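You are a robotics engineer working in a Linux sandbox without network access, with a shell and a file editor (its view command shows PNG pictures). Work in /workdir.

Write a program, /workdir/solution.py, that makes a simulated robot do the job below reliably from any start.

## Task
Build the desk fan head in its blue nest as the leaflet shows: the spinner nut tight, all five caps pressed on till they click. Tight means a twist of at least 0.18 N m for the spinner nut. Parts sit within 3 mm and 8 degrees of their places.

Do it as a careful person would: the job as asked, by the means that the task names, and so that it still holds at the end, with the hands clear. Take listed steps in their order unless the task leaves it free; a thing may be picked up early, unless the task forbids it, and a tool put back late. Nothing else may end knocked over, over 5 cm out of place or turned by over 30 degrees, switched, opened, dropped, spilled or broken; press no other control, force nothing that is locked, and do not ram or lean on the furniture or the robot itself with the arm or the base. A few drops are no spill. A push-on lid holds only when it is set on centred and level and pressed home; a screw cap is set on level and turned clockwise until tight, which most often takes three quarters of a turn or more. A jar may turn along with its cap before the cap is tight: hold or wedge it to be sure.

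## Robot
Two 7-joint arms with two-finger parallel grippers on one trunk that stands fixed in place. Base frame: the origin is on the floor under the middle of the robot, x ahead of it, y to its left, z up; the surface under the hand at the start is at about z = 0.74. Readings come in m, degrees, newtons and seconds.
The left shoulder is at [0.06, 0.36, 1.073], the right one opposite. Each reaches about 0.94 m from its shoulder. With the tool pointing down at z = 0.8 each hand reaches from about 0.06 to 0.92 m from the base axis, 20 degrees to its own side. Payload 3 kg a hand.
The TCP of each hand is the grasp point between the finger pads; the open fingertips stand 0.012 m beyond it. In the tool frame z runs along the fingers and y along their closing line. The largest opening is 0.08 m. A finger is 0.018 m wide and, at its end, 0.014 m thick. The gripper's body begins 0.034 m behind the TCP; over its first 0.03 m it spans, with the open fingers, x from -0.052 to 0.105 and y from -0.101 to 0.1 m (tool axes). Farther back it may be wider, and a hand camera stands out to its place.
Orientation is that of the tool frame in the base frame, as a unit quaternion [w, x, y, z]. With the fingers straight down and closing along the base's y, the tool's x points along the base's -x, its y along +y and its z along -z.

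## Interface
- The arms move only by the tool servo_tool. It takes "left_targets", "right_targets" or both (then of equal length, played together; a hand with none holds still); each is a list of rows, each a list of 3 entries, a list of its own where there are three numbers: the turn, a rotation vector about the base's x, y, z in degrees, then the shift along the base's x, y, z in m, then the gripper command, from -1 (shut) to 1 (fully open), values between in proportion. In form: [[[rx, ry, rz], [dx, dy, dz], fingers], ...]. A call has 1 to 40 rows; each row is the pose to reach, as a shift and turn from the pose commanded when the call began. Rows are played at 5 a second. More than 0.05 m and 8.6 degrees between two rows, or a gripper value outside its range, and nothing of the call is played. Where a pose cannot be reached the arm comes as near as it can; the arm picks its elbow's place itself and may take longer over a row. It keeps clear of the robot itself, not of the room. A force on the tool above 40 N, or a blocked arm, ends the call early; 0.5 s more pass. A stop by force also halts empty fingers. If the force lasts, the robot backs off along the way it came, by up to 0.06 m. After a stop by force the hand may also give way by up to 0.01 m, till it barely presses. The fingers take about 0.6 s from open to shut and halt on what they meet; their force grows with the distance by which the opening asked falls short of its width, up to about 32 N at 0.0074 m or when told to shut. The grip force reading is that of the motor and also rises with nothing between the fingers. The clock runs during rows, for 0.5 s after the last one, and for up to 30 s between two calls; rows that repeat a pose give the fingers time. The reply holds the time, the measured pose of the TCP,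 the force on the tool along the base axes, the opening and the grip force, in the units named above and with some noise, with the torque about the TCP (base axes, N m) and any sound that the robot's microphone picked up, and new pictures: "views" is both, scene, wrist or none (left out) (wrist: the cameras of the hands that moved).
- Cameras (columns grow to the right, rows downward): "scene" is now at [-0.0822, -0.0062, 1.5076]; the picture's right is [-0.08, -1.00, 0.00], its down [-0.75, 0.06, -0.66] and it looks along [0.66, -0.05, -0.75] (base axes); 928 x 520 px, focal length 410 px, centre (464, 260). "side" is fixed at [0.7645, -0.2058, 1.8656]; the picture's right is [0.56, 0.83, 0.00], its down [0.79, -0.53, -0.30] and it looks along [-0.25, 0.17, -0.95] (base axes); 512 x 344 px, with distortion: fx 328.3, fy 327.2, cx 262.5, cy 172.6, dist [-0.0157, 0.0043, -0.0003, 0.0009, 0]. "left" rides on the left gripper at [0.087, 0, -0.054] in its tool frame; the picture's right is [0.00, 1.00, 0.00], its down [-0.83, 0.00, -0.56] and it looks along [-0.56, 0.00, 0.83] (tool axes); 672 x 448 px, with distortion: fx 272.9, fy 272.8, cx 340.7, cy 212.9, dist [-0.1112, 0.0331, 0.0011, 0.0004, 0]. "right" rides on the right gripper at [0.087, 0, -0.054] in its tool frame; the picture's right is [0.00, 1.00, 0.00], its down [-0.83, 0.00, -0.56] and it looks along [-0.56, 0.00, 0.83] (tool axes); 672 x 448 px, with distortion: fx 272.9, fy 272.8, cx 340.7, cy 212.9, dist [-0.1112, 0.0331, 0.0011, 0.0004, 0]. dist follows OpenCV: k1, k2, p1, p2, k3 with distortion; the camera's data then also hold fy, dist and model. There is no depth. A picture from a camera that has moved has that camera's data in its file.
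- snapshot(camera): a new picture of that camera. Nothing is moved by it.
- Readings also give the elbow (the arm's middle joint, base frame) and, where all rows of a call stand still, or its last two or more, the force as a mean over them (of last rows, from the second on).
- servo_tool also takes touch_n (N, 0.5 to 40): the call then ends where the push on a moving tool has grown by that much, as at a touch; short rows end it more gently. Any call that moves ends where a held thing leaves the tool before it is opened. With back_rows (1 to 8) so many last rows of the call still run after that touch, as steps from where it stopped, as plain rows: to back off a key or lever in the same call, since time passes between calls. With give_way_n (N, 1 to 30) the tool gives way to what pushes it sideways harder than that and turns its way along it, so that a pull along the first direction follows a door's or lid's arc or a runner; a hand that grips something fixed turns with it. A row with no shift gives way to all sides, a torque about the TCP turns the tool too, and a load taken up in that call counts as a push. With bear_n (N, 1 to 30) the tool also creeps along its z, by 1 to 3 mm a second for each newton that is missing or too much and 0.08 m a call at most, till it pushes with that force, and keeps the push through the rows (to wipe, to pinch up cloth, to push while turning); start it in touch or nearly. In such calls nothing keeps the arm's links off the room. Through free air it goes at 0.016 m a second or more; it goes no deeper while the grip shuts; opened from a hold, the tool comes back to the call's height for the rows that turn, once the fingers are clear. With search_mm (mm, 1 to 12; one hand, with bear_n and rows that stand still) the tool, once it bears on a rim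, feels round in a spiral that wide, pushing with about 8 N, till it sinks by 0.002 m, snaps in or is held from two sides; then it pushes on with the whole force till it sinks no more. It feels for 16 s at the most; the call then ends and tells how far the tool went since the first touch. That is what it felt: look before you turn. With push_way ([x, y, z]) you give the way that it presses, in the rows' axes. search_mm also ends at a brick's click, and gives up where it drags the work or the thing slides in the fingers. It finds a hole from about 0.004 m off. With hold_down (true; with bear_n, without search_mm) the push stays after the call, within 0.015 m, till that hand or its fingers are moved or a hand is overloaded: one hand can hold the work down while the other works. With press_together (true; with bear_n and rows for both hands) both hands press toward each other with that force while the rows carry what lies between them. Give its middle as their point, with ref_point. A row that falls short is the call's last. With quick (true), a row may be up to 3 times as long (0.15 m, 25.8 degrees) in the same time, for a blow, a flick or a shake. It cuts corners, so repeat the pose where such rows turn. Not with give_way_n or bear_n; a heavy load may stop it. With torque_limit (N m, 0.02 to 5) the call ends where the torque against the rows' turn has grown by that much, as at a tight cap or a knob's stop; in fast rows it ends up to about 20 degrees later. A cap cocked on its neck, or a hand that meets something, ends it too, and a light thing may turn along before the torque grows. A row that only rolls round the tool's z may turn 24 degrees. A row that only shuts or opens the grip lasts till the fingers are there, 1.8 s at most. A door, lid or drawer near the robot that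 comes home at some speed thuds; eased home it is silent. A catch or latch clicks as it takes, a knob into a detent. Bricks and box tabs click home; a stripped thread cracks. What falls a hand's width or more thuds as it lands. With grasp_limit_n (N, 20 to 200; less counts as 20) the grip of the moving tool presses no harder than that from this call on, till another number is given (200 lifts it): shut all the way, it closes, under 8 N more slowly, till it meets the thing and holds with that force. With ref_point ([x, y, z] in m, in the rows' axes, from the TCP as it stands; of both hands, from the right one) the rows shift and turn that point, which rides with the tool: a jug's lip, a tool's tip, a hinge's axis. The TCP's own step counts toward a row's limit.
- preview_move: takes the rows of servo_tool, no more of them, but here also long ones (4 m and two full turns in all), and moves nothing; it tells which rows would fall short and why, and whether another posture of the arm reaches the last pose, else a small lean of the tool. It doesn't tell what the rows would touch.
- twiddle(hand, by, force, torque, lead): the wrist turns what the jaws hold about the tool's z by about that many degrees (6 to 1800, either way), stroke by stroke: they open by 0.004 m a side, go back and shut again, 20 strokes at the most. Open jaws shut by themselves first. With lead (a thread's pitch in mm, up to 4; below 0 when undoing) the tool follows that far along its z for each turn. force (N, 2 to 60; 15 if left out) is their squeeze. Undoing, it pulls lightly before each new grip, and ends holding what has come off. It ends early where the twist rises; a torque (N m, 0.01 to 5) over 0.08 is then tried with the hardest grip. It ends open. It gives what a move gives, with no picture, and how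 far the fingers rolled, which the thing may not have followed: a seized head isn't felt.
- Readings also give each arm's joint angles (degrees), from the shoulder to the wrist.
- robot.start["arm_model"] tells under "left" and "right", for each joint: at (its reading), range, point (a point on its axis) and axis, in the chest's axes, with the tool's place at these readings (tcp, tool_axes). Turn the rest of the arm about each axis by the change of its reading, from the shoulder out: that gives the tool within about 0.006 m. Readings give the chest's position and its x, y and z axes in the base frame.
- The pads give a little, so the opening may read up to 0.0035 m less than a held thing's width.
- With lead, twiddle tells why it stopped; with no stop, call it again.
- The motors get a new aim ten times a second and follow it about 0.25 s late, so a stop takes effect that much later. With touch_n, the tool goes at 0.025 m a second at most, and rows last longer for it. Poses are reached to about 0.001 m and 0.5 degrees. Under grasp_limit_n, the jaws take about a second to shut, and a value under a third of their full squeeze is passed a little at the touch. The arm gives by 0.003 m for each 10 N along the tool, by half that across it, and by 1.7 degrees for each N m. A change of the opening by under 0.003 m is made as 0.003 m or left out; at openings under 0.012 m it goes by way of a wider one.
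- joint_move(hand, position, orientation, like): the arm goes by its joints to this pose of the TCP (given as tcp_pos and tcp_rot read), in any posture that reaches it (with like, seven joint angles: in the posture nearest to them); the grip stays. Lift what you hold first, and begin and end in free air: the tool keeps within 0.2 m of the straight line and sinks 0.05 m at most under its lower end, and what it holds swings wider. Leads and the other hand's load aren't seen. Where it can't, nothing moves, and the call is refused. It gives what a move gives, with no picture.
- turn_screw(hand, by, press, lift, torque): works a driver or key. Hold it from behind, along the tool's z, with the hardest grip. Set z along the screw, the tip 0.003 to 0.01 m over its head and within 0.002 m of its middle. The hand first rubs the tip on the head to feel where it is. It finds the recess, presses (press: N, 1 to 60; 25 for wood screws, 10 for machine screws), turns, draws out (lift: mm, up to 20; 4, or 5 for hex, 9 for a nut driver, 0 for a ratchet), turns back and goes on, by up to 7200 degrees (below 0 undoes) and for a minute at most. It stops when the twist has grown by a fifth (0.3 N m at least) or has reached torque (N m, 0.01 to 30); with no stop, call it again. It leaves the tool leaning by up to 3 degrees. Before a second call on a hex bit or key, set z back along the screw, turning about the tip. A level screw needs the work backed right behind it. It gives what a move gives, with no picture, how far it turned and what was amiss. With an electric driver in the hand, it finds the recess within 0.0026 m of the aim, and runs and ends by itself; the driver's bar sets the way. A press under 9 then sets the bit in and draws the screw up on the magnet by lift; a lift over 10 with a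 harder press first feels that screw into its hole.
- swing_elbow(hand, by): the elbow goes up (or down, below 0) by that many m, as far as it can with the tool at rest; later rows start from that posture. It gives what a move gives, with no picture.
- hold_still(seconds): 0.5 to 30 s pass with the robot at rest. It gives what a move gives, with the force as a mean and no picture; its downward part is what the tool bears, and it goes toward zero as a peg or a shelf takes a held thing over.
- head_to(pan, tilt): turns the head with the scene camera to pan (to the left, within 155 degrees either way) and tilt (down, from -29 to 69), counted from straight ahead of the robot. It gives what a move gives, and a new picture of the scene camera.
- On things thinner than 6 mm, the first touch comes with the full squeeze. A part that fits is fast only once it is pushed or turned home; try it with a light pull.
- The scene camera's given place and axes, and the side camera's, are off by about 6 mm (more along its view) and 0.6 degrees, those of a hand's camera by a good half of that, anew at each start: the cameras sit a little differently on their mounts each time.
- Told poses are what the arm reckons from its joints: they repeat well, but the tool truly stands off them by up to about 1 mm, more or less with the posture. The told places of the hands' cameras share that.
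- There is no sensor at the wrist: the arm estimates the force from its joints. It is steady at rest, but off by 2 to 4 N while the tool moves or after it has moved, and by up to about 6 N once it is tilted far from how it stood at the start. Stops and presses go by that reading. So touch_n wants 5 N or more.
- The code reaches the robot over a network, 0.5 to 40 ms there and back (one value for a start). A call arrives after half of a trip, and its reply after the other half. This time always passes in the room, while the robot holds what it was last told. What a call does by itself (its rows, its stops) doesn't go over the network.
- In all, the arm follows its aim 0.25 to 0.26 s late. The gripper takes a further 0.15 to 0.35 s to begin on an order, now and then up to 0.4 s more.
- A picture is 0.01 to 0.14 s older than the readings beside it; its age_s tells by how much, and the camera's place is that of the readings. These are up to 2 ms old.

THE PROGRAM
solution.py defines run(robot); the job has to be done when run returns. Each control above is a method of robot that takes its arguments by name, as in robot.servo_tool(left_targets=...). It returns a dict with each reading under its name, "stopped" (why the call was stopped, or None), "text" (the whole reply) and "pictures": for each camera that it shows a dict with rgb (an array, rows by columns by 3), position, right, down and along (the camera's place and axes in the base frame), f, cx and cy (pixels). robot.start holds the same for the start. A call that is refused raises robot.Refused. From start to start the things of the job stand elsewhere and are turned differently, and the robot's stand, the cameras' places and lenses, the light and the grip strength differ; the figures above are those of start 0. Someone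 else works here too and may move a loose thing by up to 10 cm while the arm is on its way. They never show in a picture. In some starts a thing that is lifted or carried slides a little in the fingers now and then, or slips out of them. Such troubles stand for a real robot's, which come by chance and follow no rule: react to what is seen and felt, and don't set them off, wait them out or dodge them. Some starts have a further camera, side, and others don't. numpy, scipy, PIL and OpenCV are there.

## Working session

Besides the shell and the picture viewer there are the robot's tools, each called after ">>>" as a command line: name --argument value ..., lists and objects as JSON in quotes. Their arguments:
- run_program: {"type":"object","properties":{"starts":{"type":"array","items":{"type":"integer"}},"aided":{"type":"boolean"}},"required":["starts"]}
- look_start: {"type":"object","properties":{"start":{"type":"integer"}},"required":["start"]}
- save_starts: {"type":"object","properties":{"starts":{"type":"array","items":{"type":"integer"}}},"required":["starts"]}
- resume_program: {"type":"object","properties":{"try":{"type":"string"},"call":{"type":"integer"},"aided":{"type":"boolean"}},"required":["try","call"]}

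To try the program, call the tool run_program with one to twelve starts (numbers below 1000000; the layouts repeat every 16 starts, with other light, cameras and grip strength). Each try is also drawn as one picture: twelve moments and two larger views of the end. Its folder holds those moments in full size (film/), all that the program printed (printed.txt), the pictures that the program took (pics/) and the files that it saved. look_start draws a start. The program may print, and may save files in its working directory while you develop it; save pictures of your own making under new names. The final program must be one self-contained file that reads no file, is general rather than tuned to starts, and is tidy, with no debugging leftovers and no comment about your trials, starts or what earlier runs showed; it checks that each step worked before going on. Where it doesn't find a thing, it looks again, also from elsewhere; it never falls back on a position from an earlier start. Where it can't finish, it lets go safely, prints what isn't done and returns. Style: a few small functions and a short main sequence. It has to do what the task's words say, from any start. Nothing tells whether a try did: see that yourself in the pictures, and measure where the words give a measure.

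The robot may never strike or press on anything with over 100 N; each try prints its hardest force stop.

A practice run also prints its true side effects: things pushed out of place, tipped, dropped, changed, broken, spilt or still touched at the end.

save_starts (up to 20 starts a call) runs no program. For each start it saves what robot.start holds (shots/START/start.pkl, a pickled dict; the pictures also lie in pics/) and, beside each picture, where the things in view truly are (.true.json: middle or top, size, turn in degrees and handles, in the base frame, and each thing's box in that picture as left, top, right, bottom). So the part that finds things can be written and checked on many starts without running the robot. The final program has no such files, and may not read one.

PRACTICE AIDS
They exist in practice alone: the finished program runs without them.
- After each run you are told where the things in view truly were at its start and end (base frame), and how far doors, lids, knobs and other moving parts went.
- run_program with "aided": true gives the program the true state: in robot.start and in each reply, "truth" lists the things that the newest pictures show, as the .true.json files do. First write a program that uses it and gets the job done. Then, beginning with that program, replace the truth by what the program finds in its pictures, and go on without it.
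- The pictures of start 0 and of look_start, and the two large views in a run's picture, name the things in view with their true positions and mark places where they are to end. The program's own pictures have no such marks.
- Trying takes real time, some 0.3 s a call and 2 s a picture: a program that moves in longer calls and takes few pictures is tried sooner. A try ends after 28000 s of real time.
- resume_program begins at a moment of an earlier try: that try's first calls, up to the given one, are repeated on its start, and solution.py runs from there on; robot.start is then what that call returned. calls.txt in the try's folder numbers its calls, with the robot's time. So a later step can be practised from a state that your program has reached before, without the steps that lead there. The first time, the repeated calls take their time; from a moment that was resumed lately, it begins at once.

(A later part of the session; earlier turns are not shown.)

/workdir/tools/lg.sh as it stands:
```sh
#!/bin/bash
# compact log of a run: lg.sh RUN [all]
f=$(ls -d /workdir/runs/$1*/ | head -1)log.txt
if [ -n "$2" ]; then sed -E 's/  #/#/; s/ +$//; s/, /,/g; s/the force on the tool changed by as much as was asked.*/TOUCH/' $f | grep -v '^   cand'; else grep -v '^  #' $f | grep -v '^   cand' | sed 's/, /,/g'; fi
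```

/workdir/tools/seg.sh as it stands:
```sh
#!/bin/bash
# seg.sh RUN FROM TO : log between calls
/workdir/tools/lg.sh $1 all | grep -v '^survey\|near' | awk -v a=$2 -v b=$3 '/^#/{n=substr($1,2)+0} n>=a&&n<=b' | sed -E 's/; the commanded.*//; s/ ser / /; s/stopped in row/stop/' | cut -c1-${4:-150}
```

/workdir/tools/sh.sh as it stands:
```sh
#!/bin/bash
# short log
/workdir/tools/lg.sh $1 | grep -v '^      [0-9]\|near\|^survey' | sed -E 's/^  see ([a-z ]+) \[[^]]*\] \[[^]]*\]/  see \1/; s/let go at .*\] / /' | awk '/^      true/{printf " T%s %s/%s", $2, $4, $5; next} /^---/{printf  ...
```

View /workdir/tmp/a.png

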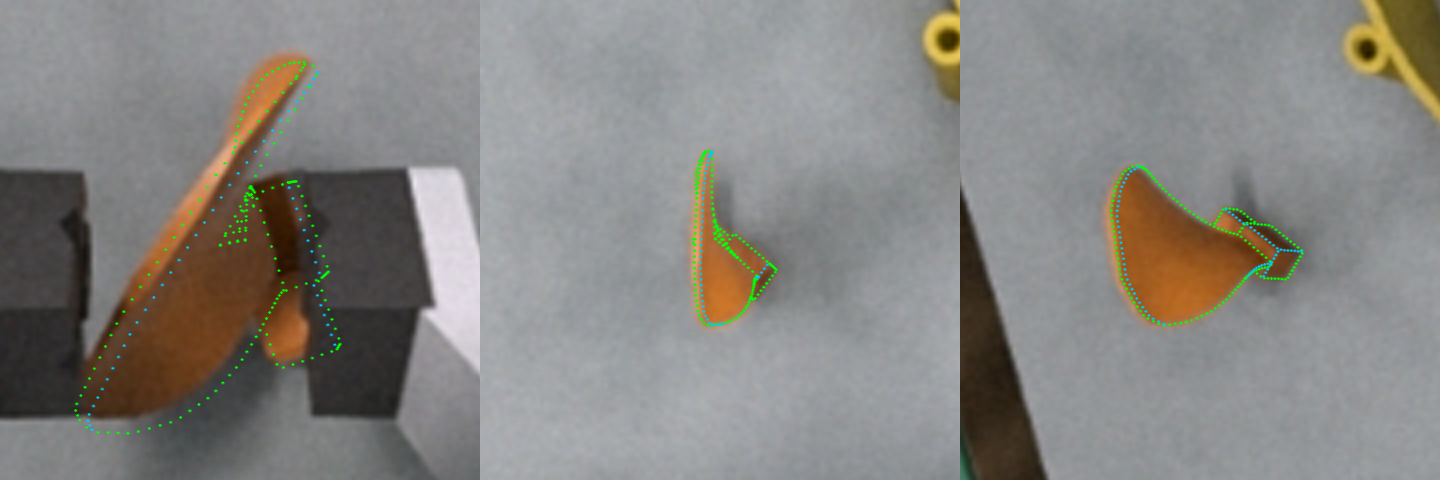

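```bash
cd /workdir; tools/seg.sh 052_start65 53 100 200 | grep -v joi | sed 's/the force on the tool passed its//; s/(the readings.*//'; grep 'cand back' runs/052_start65/log.txt | head -6;  echo; tools/sh.sh 052_start72 | cut -c1-200 | grep -B7 -A12 'ring is not on its seat'; n=$(grep -B6 'FAILED the ring is not on' runs/052_start72/log.txt | grep '  #' | tail -1 | awk '{print substr($1,2)}'); tools/seg.sh 052_start72 $((n-16)) $((n-5)) 220
```

```text
#53 r t106 p[754.1,-170.4,839.1] F[0.6,-1.6,0.6] w18.0 {'touch_n': 7}
#54 r t109 p[754.5,-170.2,839.3] F[0.4,-0.5,0.5] w7.7 {'grasp_limit_n': 20}
#55 r t110 p[754.5,-170.2,839.3] F[0.4,-0.7,0.6] w7.7 {'grasp_limit_n': 200}
  shut 7.7 [5.2,9.7]
#56 r t111 p[753.9,-170.6,853.1] F[0.6,-0.7,-3.4] w7.7
#57 r t112 p[754.4,-170.4,930.9] F[1.6,-2.4,1.0] w0.0  stop 3 (right hand): the held thing left the tool
FAILED the back has slipped out of the fingers
#58 r t114 p[754.4,-170.3,931.4] F[1.2,-0.7,1.3] w9.9
#59 r t115 p[754.3,-170.2,946.4] F[1.0,-1.4,-0.6] w9.9
#60 r t116 p[754.3,-170.4,990.4] F[-0.3,-0.7,-0.4] w9.9
--- call 82 t 148
TAKE stud cap right 2.3 any_grips None [885.0,-169.8,756.6] [15.0,-24.0,-180.0]
#83 r t176 p[752.3,-546.1,1019.9] F[2.0,-0.4,-0.2] w23.9
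#85 r t180 p[885.6,-169.3,930.7] F[0.7,-0.9,1.0] w23.9
#86 r t186 p[884.8,-169.3,801.8] F[1.5,0.4,1.6] w23.9 {'touch_n': 10}
#87 r t187 p[868.5,-164.7,814.3] F[2.9,0.2,1.1] w23.9  stop 3 (right hand):  limit at 50 N 
#89 r t188 p[885.0,-169.2,803.1] F[4.7,0.7,4.7] w23.9
#90 r t189 p[877.1,-178.4,811.5] F[2.3,-2.2,1.4] w23.9  stop 3 (right hand):  limit at 47 N 
#92 r t190 p[885.2,-169.0,802.1] F[3.2,0.1,2.8] w23.9
      0 [(0,0.82,0.82),(0,0.82,0.82),(2,0.83,0.83),(2,0.8,0.8),(3,0.79,0.79),(178,0.93,0.73)]
  see stud cap [1.3,-0.4,0.3] [0.0,0.0,0.0] 0.82 0.86 3 [886.3,-170.2,739.7] [0.0,0.0,0.0]
      true [0.7,-0.8,0.3] tilt 0 0
#94 r t193 p[885.1,-169.0,802.0] F[3.5,0.1,3.1] w23.9
#95 r t194 p[886.1,-169.0,800.9] F[2.1,1.3,3.0] w23.9
#96 r t195 p[887.1,-168.1,794.3] F[1.1,0.8,2.4] w23.9 {'touch_n': 7} stop 5 (right hand): TOUCH
#97 r t196 p[886.4,-169.1,796.7] F[7.0,2.9,3.7] w23.9
#98 r t197 p[885.9,-169.4,797.6] F[5.6,2.4,1.5] w23.9
FAILED the fingers met something beside the stud cap
#99 r t198 p[885.2,-170.4,811.3] F[2.0,-1.6,-1.1] w23.9
#100 r t199 p[885.2,-170.2,989.8] F[-0.3,-1.0,-1.4] w23.9
   cand back [753.0,-169.2,738.6] [0.2,-0.0,0.0] 0.62 0.58
   cand back [890.6,-379.9,739.6] [-12.3,-0.0,0.0] 0.19 0.17
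   cand back [1000.1,366.7,739.1] [1.6,0.0,-0.0] 0.19 0.04
   cand back [908.1,-351.9,739.6] [-9.3,-0.0,0.0] 0.17 0.23
   cand back [903.8,-338.8,738.7] [0.1,-0.0,-0.0] 0.18 0.2
   cand back [884.7,-340.0,737.9] [-6.9,0.0,-0.0] 0.18 0.17

 see ring 0.86 0.95 3 [662.3,137.2,740.2] [20.1,-0.0,-0.0] T[-0.0,0.9,-0.3] 0/0 | shut 2.8 [1.5,6.0]
 load ring [0.2,1.7,-1.1] [-1.1,-0.3,0.0] 0.88 w 2.8 tcp [82.0,8.8,31.6] [97.2,0.0,-179.7] T[0.2,0.2,0.2] 0/0
 load ring [0.1,0.6,-6.9] [-0.5,-0.5,-0.6] 0.21 w 2.8 tcp [82.1,8.5,37.8] [97.7,-0.7,-179.2] T[1.5,-1.5,-6.3] 5/1
 base back [0.3,-0.3,0.6] [0.3,0.0,-0.0] 0.64 3 0.0 | sink 41.7 [0.4,-2.1]
 searched -0.8 [10.8,-3.5]
 seated ring [-0.5,-1.8,9.3] [-0.2,0.5,-2.3] 0.27 T[11.6,-7.6,3.8] 9/2
 seated ring [-0.5,-2.1,11.2] [1.0,1.5,-0.7] 0.27 T[11.1,-6.9,2.3] 9/2
FAILED the ring is not on its seat
FAILED no ring can be taken
#885 |TAKE back right 0.1 any None lean 0.0
 see back 0.66 0.68 3 [604.9,-69.6,740.0] [1.2,0.0,0.0] | shut 28.3 [26.3,30.8]
 load back [0.7,-0.1,-0.4] [-0.5,-0.3,-0.0] 0.38 w 28.3 tcp [0.1,-0.1,119.3] [135.4,-0.2,-179.8] |PUT lean -0.2 | short 1.4
 lies [519.5,-564.9,732.0] [0.1,0.2,-0.1] 1.0 1.0
#946 |TAKE back right 0.0 setting nest lean -0.0
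 see back 0.65 0.67 3 [519.5,-564.7,732.2] [0.2,0.0,-0.0] | shut 28.3 [26.3,30.8]
 load back [-0.3,-0.1,-0.7] [-0.4,0.2,-0.1] 0.72 w 28.3 tcp [-0.1,-0.0,119.8] [-179.7,0.2,179.9]
 load back [-0.5,0.4,0.1] [0.1,0.3,0.2] 0.68 w 28.3 tcp [-0.2,-0.0,119.7] [-179.8,0.4,-179.9]
 base nest [-0.3,0.7,1.5] [0.1,0.0,0.0] 0.84 3 0.0 | sink -1.7 [0.1,-0.6]
 seated back [-0.3,-0.1,-1.4] [0.1,0.3,-0.0] 0.67
FAILED no ring can be taken
#823 l t1474 p[687.2,-63.5,902.1] F[5.5,-3.2,-0.1] w2.4
  sink 41.7 [0.4,-2.1]
#824 l t1480 p[697.2,-65.1,874.0] F[-2.9,0.3,0.3] w2.8 {'bear_n': 8,'search_mm': 3.5,'push_way': [0,0,-1]} the left tool went since the first touch: [0.0093,-0.0018,-0.0258] | stop 2 (left hand): it sank and bears again,
#825 l t1481 p[697.9,-64.9,873.5] F[-0.8,-0.8,4.0] w2.8 {'touch_n': 6} stop 3 (left hand): TOUCH
#826 l t1482 p[697.2,-65.2,872.7] F[0.4,1.2,1.2] w3.2
#827 l t1482 p[697.4,-65.4,871.1] F[0.4,-0.6,2.0] w3.2
#828 l t1483 p[697.6,-65.3,869.5] F[0.1,-1.4,2.1] w3.2
#829 l t1485 p[697.6,-64.9,859.6] F[3.6,0.0,3.2] w3.5 {'touch_n': 6}
  searched -0.8 [10.8,-3.5]
#830 l t1488 p[697.7,-64.8,859.9] F[-1.5,-0.6,0.4] w7.0
#831 l t1489 p[697.0,-65.5,869.9] F[-0.6,0.6,-0.8] w7.0
#832 l t1490 p[696.7,-65.7,900.2] F[-1.9,0.2,-0.2] w7.0
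  seated ring [-0.5,-1.8,9.3] [-0.2,0.5,-2.3] 0.27
      true [11.6,-7.6,3.8] tilt 9 2
#834 l t1492 p[665.7,-130.7,910.1] F[-0.1,0.2,0.5] w7.0
```

```bash
cd /workdir; tools/sh.sh 052_start69 | grep -v '^ spot\|^ load\|^ base\|^ seated' | cut -c1-170 | head -60; grep -n 'thud' runs/052_start69/log.txt | cut -c1-200
```

```text
mount left [75.9,4.2,-41.7] [89.9,0.0,-34.4] 0.95
mount right [92.2,-2.2,-59.1] [90.2,0.1,-34.1] 0.88
#39 |TAKE back right 0.0 any None lean 0.0
 see back 0.79 0.81 3 [754.3,-120.4,738.8] [-0.1,0.0,-0.0] | shut 7.7 [5.2,9.7]
 lies [745.2,-675.3,730.8] [-0.1,0.1,-0.0] 1.0 1.0
#74 |TAKE blade right 2.2 any None lean -24.0
 see blade 0.83 0.87 3 [810.1,11.0,748.9] [11.8,16.8,-44.3] T[-0.4,-0.6,0.4] 47/47 | shut 11.5 [9.3,30.2]
 lies [684.9,-390.3,748.8] [-96.9,16.7,-44.2] 0.86 1.0
#109 |TAKE nut right 2.8 any None lean -24.0
 see nut 0.83 0.79 3 [878.6,-104.3,738.5] [0.0,-0.0,0.0] T[0.5,0.3,1.0] 0/0 | shut 27.6 [26.3,30.8]
 lies [686.2,-525.3,738.7] [149.9,0.2,-0.0] 1.0 1.0
#144 |TAKE back right 0.0 setting nest lean -0.1
 see back 0.78 0.83 3 [745.0,-675.3,730.9] [-0.0,0.1,-0.0] | shut 7.3 [5.2,9.7]
#183 |TAKE spacer right 0.5 setting back lean 0.0
 see spacer 0.79 0.8 3 [830.8,-277.8,738.8] [0.0,0.0,0.0] T[0.2,-0.2,0.8] 0/0 | shut 22.7 [21.5,26.0]
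FAILED the spacer has slipped out of the fingers
 tracked spacer [734.3,-106.9,792.3] [2.7,4.0,3.4] 0.92 3 T[0.3,0.2,1.3] 6/5
#239 |TAKE spacer left 5.5 any None lean 18.7
 see spacer 0.82 0.91 3 [735.1,-107.2,793.1] [4.2,4.5,3.4] T[-0.5,0.5,0.4] 6/6 | shut 22.0 [21.5,26.0]
 lies [685.5,104.9,739.7] [-0.0,0.0,-0.0] 1.0 1.0
#276 |TAKE spacer right 0.6 setting back lean 8.0
 see spacer 0.74 0.76 3 [686.5,104.5,739.4] [-0.0,0.0,-0.0] T[-0.5,0.5,0.1] 0/0 | shut 22.4 [21.5,26.0]
#314 |TAKE hub right 0.6 setting back lean -0.0
 see hub 0.82 0.76 3 [614.3,-323.7,739.0] [18.8,-0.0,-0.0] T[0.8,0.4,1.0] 0/0 | shut 51.4 [50.1,54.6]
#353 |TAKE blade right 1.2 root hub lean -1.5
 see blade 0.82 0.87 3 [597.5,64.6,761.7] [-0.1,2.4,-2.6] T[-0.8,1.1,0.7] 3/4 | shut 11.2 [9.2,13.7]
#392 |TAKE blade left 0.3 <lambda> rack lean 0.0
 see blade 0.75 0.69 3 [709.7,349.7,749.6] [-95.7,17.0,-43.9] T[-0.4,0.3,0.3] 47/46 | shut 11.9 [10.0,13.0]
#440 |TAKE blade right 0.9 root hub lean -1.9
 see blade 0.78 0.87 3 [597.7,114.6,761.5] [-0.3,2.2,-0.7] T[-1.1,0.5,1.8] 3/2 | shut 11.2 [9.2,13.7]
#480 |TAKE blade left 0.3 <lambda> rack lean 0.0
 see blade 0.75 0.68 3 [708.7,47.8,749.6] [-55.7,17.1,-43.9] T[-1.0,-0.3,-0.4] 47/46 | shut 12.3 [10.0,13.0]
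 searched -3.1 [-0.5,0.4]
#530 |TAKE blade right 1.6 root hub lean -2.0
 see blade 0.86 0.87 3 [597.5,114.6,761.9] [-0.2,2.5,-1.5] T[-0.9,0.2,1.5] 3/3 | shut 11.2 [9.2,13.7]
#572 |TAKE blade right 0.3 <lambda> rack lean 0.0
 see blade 0.73 0.65 3 [706.1,-321.7,748.9] [99.3,17.0,-44.4] T[-1.0,-0.5,0.5] 47/47 | shut 11.9 [10.0,13.0]
#621 |TAKE blade right 2.1 root hub lean -2.3
 see blade 0.81 0.89 3 [597.3,114.6,762.3] [-0.2,2.3,-0.2] T[0.3,0.5,1.1] 2/2 | shut 11.2 [9.2,13.7]
#660 |TAKE blade right 0.4 <lambda> rack lean 0.0
 see blade 0.73 0.64 3 [684.8,-391.1,749.1] [-97.3,17.3,-44.7] T[-0.5,0.2,1.2] 47/47 | shut 11.9 [10.0,13.0]
 searched -1.8 [-1.1,-0.0]
#709 |TAKE blade right 1.9 root hub lean -2.0
 see blade 0.84 0.87 3 [597.3,114.5,762.6] [-0.1,2.6,-0.2] T[0.3,0.6,0.9] 2/3 | shut 11.2 [9.2,13.7]
#748 |TAKE blade left 1.3 <lambda> rack lean 0.0
 see blade 0.74 0.69 3 [545.3,40.4,749.4] [-83.1,16.9,-43.8] T[-1.5,-0.1,-0.3] 47/46 | shut 15.0 [10.0,13.0]
FAILED the fingers did not get hold of the blade
#791 |TAKE blade left 1.7 <lambda> rack lean 0.0
 see blade 0.78 0.72 3 [551.2,31.5,749.5] [-122.5,17.1,-44.1] T[-1.3,-0.0,-0.2] 47/47 | shut 0.0 [10.0,13.0]
FAILED the fingers did not get hold of the blade
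#832 |TAKE back right 0.0 any None lean -0.0
 see back 0.56 0.63 3 [754.4,-120.1,738.8] [-0.4,-0.0,-0.0] | shut 7.3 [5.2,9.7]
 lies [742.0,-676.6,730.7] [-0.2,-0.3,-0.0] 1.0 1.0
 tracked blade [] 0 3
 tracked blade [] 0 3
#915 |TAKE back right 0.0 setting nest lean -0.0
 see back 0.23 0.27 3 [741.7,-673.1,736.6] [-0.8,0.0,-0.0]
FAILED the back is not where it was
 tracked blade [] 0 3
235:  #205 joi r t374 p[756.5, -121.6, 989.2] F[0.0, -0.8, -0.9] w0.0  heard: thud | stopped (right hand): the held thing left the tool; the commanded pose is now the measured one
962:  #807 ser l t1375 p[549.2, 24.9, 753.8] F[1.2, -1.4, 2.4] w0.0 {'grasp_limit_n': 20} heard: thud, thud, thud, thud
```

```bash
cd /workdir && wc -l src/* && cat src/00_head* src/10_* src/20_*
```

```text
    21 src/00_head.py
    69 src/10_geometry.py
   135 src/20_arm.py
    46 src/30_view.py
   107 src/40_shapes.py
    96 src/50_fit.py
    56 src/52_search.py
    38 src/55_calibrate.py
   156 src/60_parts.py
   237 src/70_find.py
   178 src/74_grips.py
   205 src/76_plan.py
    30 src/78_bench.py
   226 src/80_move.py
   251 src/85_handle.py
   101 src/90_main.py
  1952 total
"""Builds the desk fan head in its nest. Lengths are in metres, angles in degrees, poses are 4 x 4 matrices."""
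import copy
import itertools
from collections import namedtuple

import cv2
import numpy as np
from scipy.spatial import cKDTree
from scipy.spatial.transform import Rotation

MM = 0.001
TABLE = 0.74
TRAVEL = 0.99

# The parts in the leaflet's order, and how many there are of each.
COUNTS = {"back": 1, "spacer": 1, "hub": 1, "blade": 6, "disc": 1, "nut": 1, "ring": 1, "guard": 1, "stud cap": 4, "centre cap": 1}


class Failed(Exception):
    """A step did not work out."""


# ---------------------------------------------------------------- geometry

def pose(place=(0, 0, 0), rotation=np.eye(3)):
    result = np.eye(4)
    result[:3, :3], result[:3, 3] = rotation, place
    return result


def poses(places, twists):
    """Many poses from their places and rotation vectors in degrees."""
    result = np.tile(np.eye(4), (len(places), 1, 1))
    result[:, :3, :3], result[:, :3, 3] = Rotation.from_rotvec(twists, degrees=True).as_matrix(), places
    return result


def shift(x=0.0, y=0.0, z=0.0):
    return pose((x, y, z))


def turn(axis, degrees):
    vector = np.eye(3)["xyz".index(axis)] if isinstance(axis, str) else unit(axis)
    return pose(rotation=Rotation.from_rotvec(vector * degrees, degrees=True).as_matrix())


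def unit(vectors):
    return vectors / np.maximum(np.linalg.norm(vectors, axis=-1, keepdims=True), 1e-12)


def inverse(frame):
    return np.linalg.inv(frame)


def carry(frame, points):
    """Points taken along by a pose, or by each of many poses."""
    offset = frame[:3, 3] if frame.ndim == 2 else frame[:, None, :3, 3]
    return np.asarray(points) @ frame[..., :3, :3].swapaxes(-1, -2) + offset


def difference(start, end):
    """The shift and the turn (a rotation vector) that lead from one pose to another."""
    return end[:3, 3] - start[:3, 3], Rotation.from_matrix(end[:3, :3] @ start[:3, :3].T).as_rotvec(degrees=True)


def apart(start, end):
    return tuple(np.linalg.norm(part) for part in difference(start, end))


def between(start, end, share):
    step, twist = difference(start, end)
    return pose(start[:3, 3] + step * share, Rotation.from_rotvec(twist * share, degrees=True).as_matrix() @ start[:3, :3])


def heading(frame):
    return np.degrees(np.arctan2(frame[1, 0], frame[0, 0]))


def tilt(frame):
    return np.degrees(np.arccos(np.clip(frame[2, 2], -1, 1)))


def wrap(degrees, period=360):
    return (degrees + period / 2) % period - period / 2


def downward(yaw=0.0, lean=0.0, roll=0.0):
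    """The tool pointing down; at yaw 0 its camera is on the robot's side, and lean swings the fingers away from it."""
    return turn("z", yaw) @ turn("x", roll) @ turn("y", 180 - lean)


# ---------------------------------------------------------------- arms

class Kinematics:
    """Forward and inverse kinematics of one arm, for many poses at once."""
    REST = np.array([0, 25, 0, 100, 0, 60, -45.0])
    STIFF = np.array([0.2, 0.1, 1.0, 0.0, 0.6, 0.1, 0.0])

    def __init__(self, model, chest):
        self.zero, self.limits = np.array(model["at"]), np.array(model["range"])
        self.limits = self.limits + [6, -6]
        self.limits[3] = 38, 160
        self.points = carry(chest, model["point"])
        self.axes = unit(np.array(model["axis"])) @ chest[:3, :3].T
        self.tool = chest @ pose(model["tcp"], Rotation.from_matrix(np.array(model["tool_axes"]).T).as_matrix())
        self.shoulder = self.points[0]

    def forward(self, joints):
        """Tool poses, and each joint's place and axis."""
        joints = np.atleast_2d(joints)
        rotation, offset = np.tile(np.eye(3), (len(joints), 1, 1)), np.zeros((len(joints), 3))
        places, axes = [], []
        for point, axis, angles in zip(self.points, self.axes, np.radians(joints - self.zero).T):
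            places.append(rotation @ point + offset)
            axes.append(rotation @ axis)
            cross = np.cross(np.eye(3), axis)
            spin = np.eye(3) + np.sin(angles)[:, None, None] * cross + (1 - np.cos(angles))[:, None, None] * (cross @ cross)
            rotation = rotation @ spin
            offset = places[-1] - rotation @ point
        tools = np.tile(np.eye(4), (len(joints), 1, 1))
        tools[:, :3, :3], tools[:, :3, 3] = rotation @ self.tool[:3, :3], rotation @ self.tool[:3, 3] + offset
        return tools, np.stack(places, 1), np.stack(axes, 1)

    def errors(self, tools, targets):
        twist = Rotation.from_matrix(targets[:, :3, :3] @ tools[:, :3, :3].transpose(0, 2, 1)).as_rotvec()
        return np.c_[targets[:, :3, 3] - tools[:, :3, 3], 0.2 * twist]

    def seeds(self, targets):
        joints = np.tile(self.REST, (len(targets), 1))
        way = targets[:, :3, 3] - 0.2 * targets[:, :3, 2] - self.shoulder
        joints[:, 0] = np.degrees(np.arctan2(way[:, 1], way[:, 0])) * self.axes[0, 2]
        tools, _, axes = self.forward(joints)
        twist = Rotation.from_matrix(targets[:, :3, :3] @ tools[:, :3, :3].transpose(0, 2, 1)).as_rotvec(degrees=True)
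        joints[:, 6] += (twist * axes[:, 6]).sum(1)
        return joints

    def solve(self, targets, joints=None):
        """Joint angles for these tool poses, and whether each pose is reached."""
        targets = np.array(targets).reshape(-1, 4, 4)
        joints = self.seeds(targets) if joints is None else np.array(np.broadcast_to(joints, (len(targets), 7)))
        for step in range(40):
            tools, places, axes = self.forward(joints)
            jacobian = np.concatenate([np.cross(axes, tools[:, None, :3, 3] - places), 0.2 * axes], 2).transpose(0, 2, 1)
            inside = np.minimum(joints - self.limits[:, 0], self.limits[:, 1] - joints)
            ease = 0.15 * self.STIFF * (self.REST - joints) + np.sign(self.limits.mean(1) - joints) * np.maximum(15 - inside, 0) * 0.4
            ease = np.radians(ease) * (step < 28)
            wanted = self.errors(tools, targets) - np.einsum("nij,nj->ni", jacobian, ease)
            gain = np.linalg.solve(jacobian @ jacobian.transpose(0, 2, 1) + 2e-4 * np.eye(6), wanted[..., None])
            change = np.degrees(ease + (jacobian * gain).sum(1))
            change *= 20 / np.maximum(np.abs(change).max(1, keepdims=True), 20)
            joints = np.clip(joints + change, *self.limits.T)
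        return joints, np.linalg.norm(self.errors(self.forward(joints)[0], targets), axis=1) < 0.7 * MM

    def strain(self, joints):
        """How awkward postures are: 0 in the middle of the ranges, about 1 for each joint at its end."""
        inside = np.minimum(joints - self.limits[:, 0], self.limits[:, 1] - joints)
        return (np.clip(1 - inside / 25, 0, 1) ** 2).sum(-1) + (np.abs(joints[..., [2, 4]]).sum(-1) / 150) ** 2


class Arm:
    """One arm with its gripper and camera. tool is the measured pose, aim the commanded one, load the part in the hand."""

    def __init__(self, robot, side):
        self.robot, self.side, self.fingers, self.load, self.snapped, self.refused = robot, side, 1.0, None, False, []
        start = robot.start
        self.chain = Kinematics(start["arm_model"][side], pose(start["chest position"], np.array(start["chest axes"]).T))
        self.read(start)
        self.told_mount = inverse(self.tool) @ camera_pose(start["pictures"][side])
        self.mount, self.gains = self.told_mount, np.ones(3)

    def read(self, reply, aim=None):
        def get(name):
            return np.array(reply[f"{self.side}_{name}"])
        self.tool = pose(get("tcp_pos"), Rotation.from_quat(np.roll(get("tcp_rot"), -1)).as_matrix())
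        self.joints, self.width, self.text = get("joint angles"), float(get("gripper_width")), reply["text"]
        self.snapped |= any(line.startswith("heard") and ("snap" in line or "click" in line) for line in self.text.splitlines())
        self.aim = self.tool if aim is None or reply.get("stopped") else aim
        return not reply.get("stopped")

    def call(self, control, aim=None, **arguments):
        """Runs one of the robot's controls, which is to end at the aim; tells whether it got to its end without a stop."""
        try:
            return self.read(control(**arguments), aim)
        except self.robot.Refused as refusal:
            raise Failed(f"the {self.side} arm refused a move: {refusal}") from refusal

    def play(self, tools, **options):
        rows = [[twist.tolist(), step.tolist(), self.fingers] for step, twist in (difference(self.aim, tool) for tool in tools)]
        return self.call(self.robot.servo_tool, None if "bear_n" in options else tools[-1], **{f"{self.side}_targets": rows}, **options)

    def line(self, target, speed=0.2, rest=0, **options):
        """Moves the tool along a straight line."""
        length, angle = apart(self.aim, target)
        count = int(np.clip(np.ceil(max(length * 5 / speed, angle / 8)), 1, 40 - rest))
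        return self.play([between(self.aim, target, k / count) for k in range(1, count + 1)] + [target] * rest, **options)

    def swing(self, target, joints, splits=2):
        """Goes by the joints, through free air; a way that is refused as a whole is taken in halves."""
        quaternion = np.roll(Rotation.from_matrix(target[:3, :3]).as_quat(), 1)
        try:
            self.call(self.robot.joint_move, target, hand=self.side, position=target[:3, 3].tolist(),
                      orientation=quaternion.tolist(), like=np.ravel(joints).tolist())
        except Failed:
            if not splits:
                self.refused.append(target)
                raise
            posture = (self.joints + joints) / 2
            halfway = pose((self.tool[:3, 3] + target[:3, 3]) / 2, self.chain.forward(posture)[0][0, :3, :3])
            self.swing(halfway, self.chain.solve(halfway, posture)[0], splits - 1)
            self.swing(target, joints, splits - 1)

    def refusals(self, target):
        """How often the robot has found no way to about this pose."""
        return sum(np.dot(apart(target, other), (20, 0.04)) < 1 for other in self.refused)

    def open(self, width, rest=4, **options):
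        self.fingers = float(np.clip(width / 0.04 - 1, -1, 1))
        self.play([self.aim] * rest, **options)

    def look(self):
        picture = self.robot.snapshot(camera=self.side)["pictures"][self.side]
        self.tool = camera_pose(picture) @ inverse(self.told_mount)
        view = View(picture, self.tool @ self.mount, self.tool, self.width)
        view.rgb *= self.gains
        return view
```

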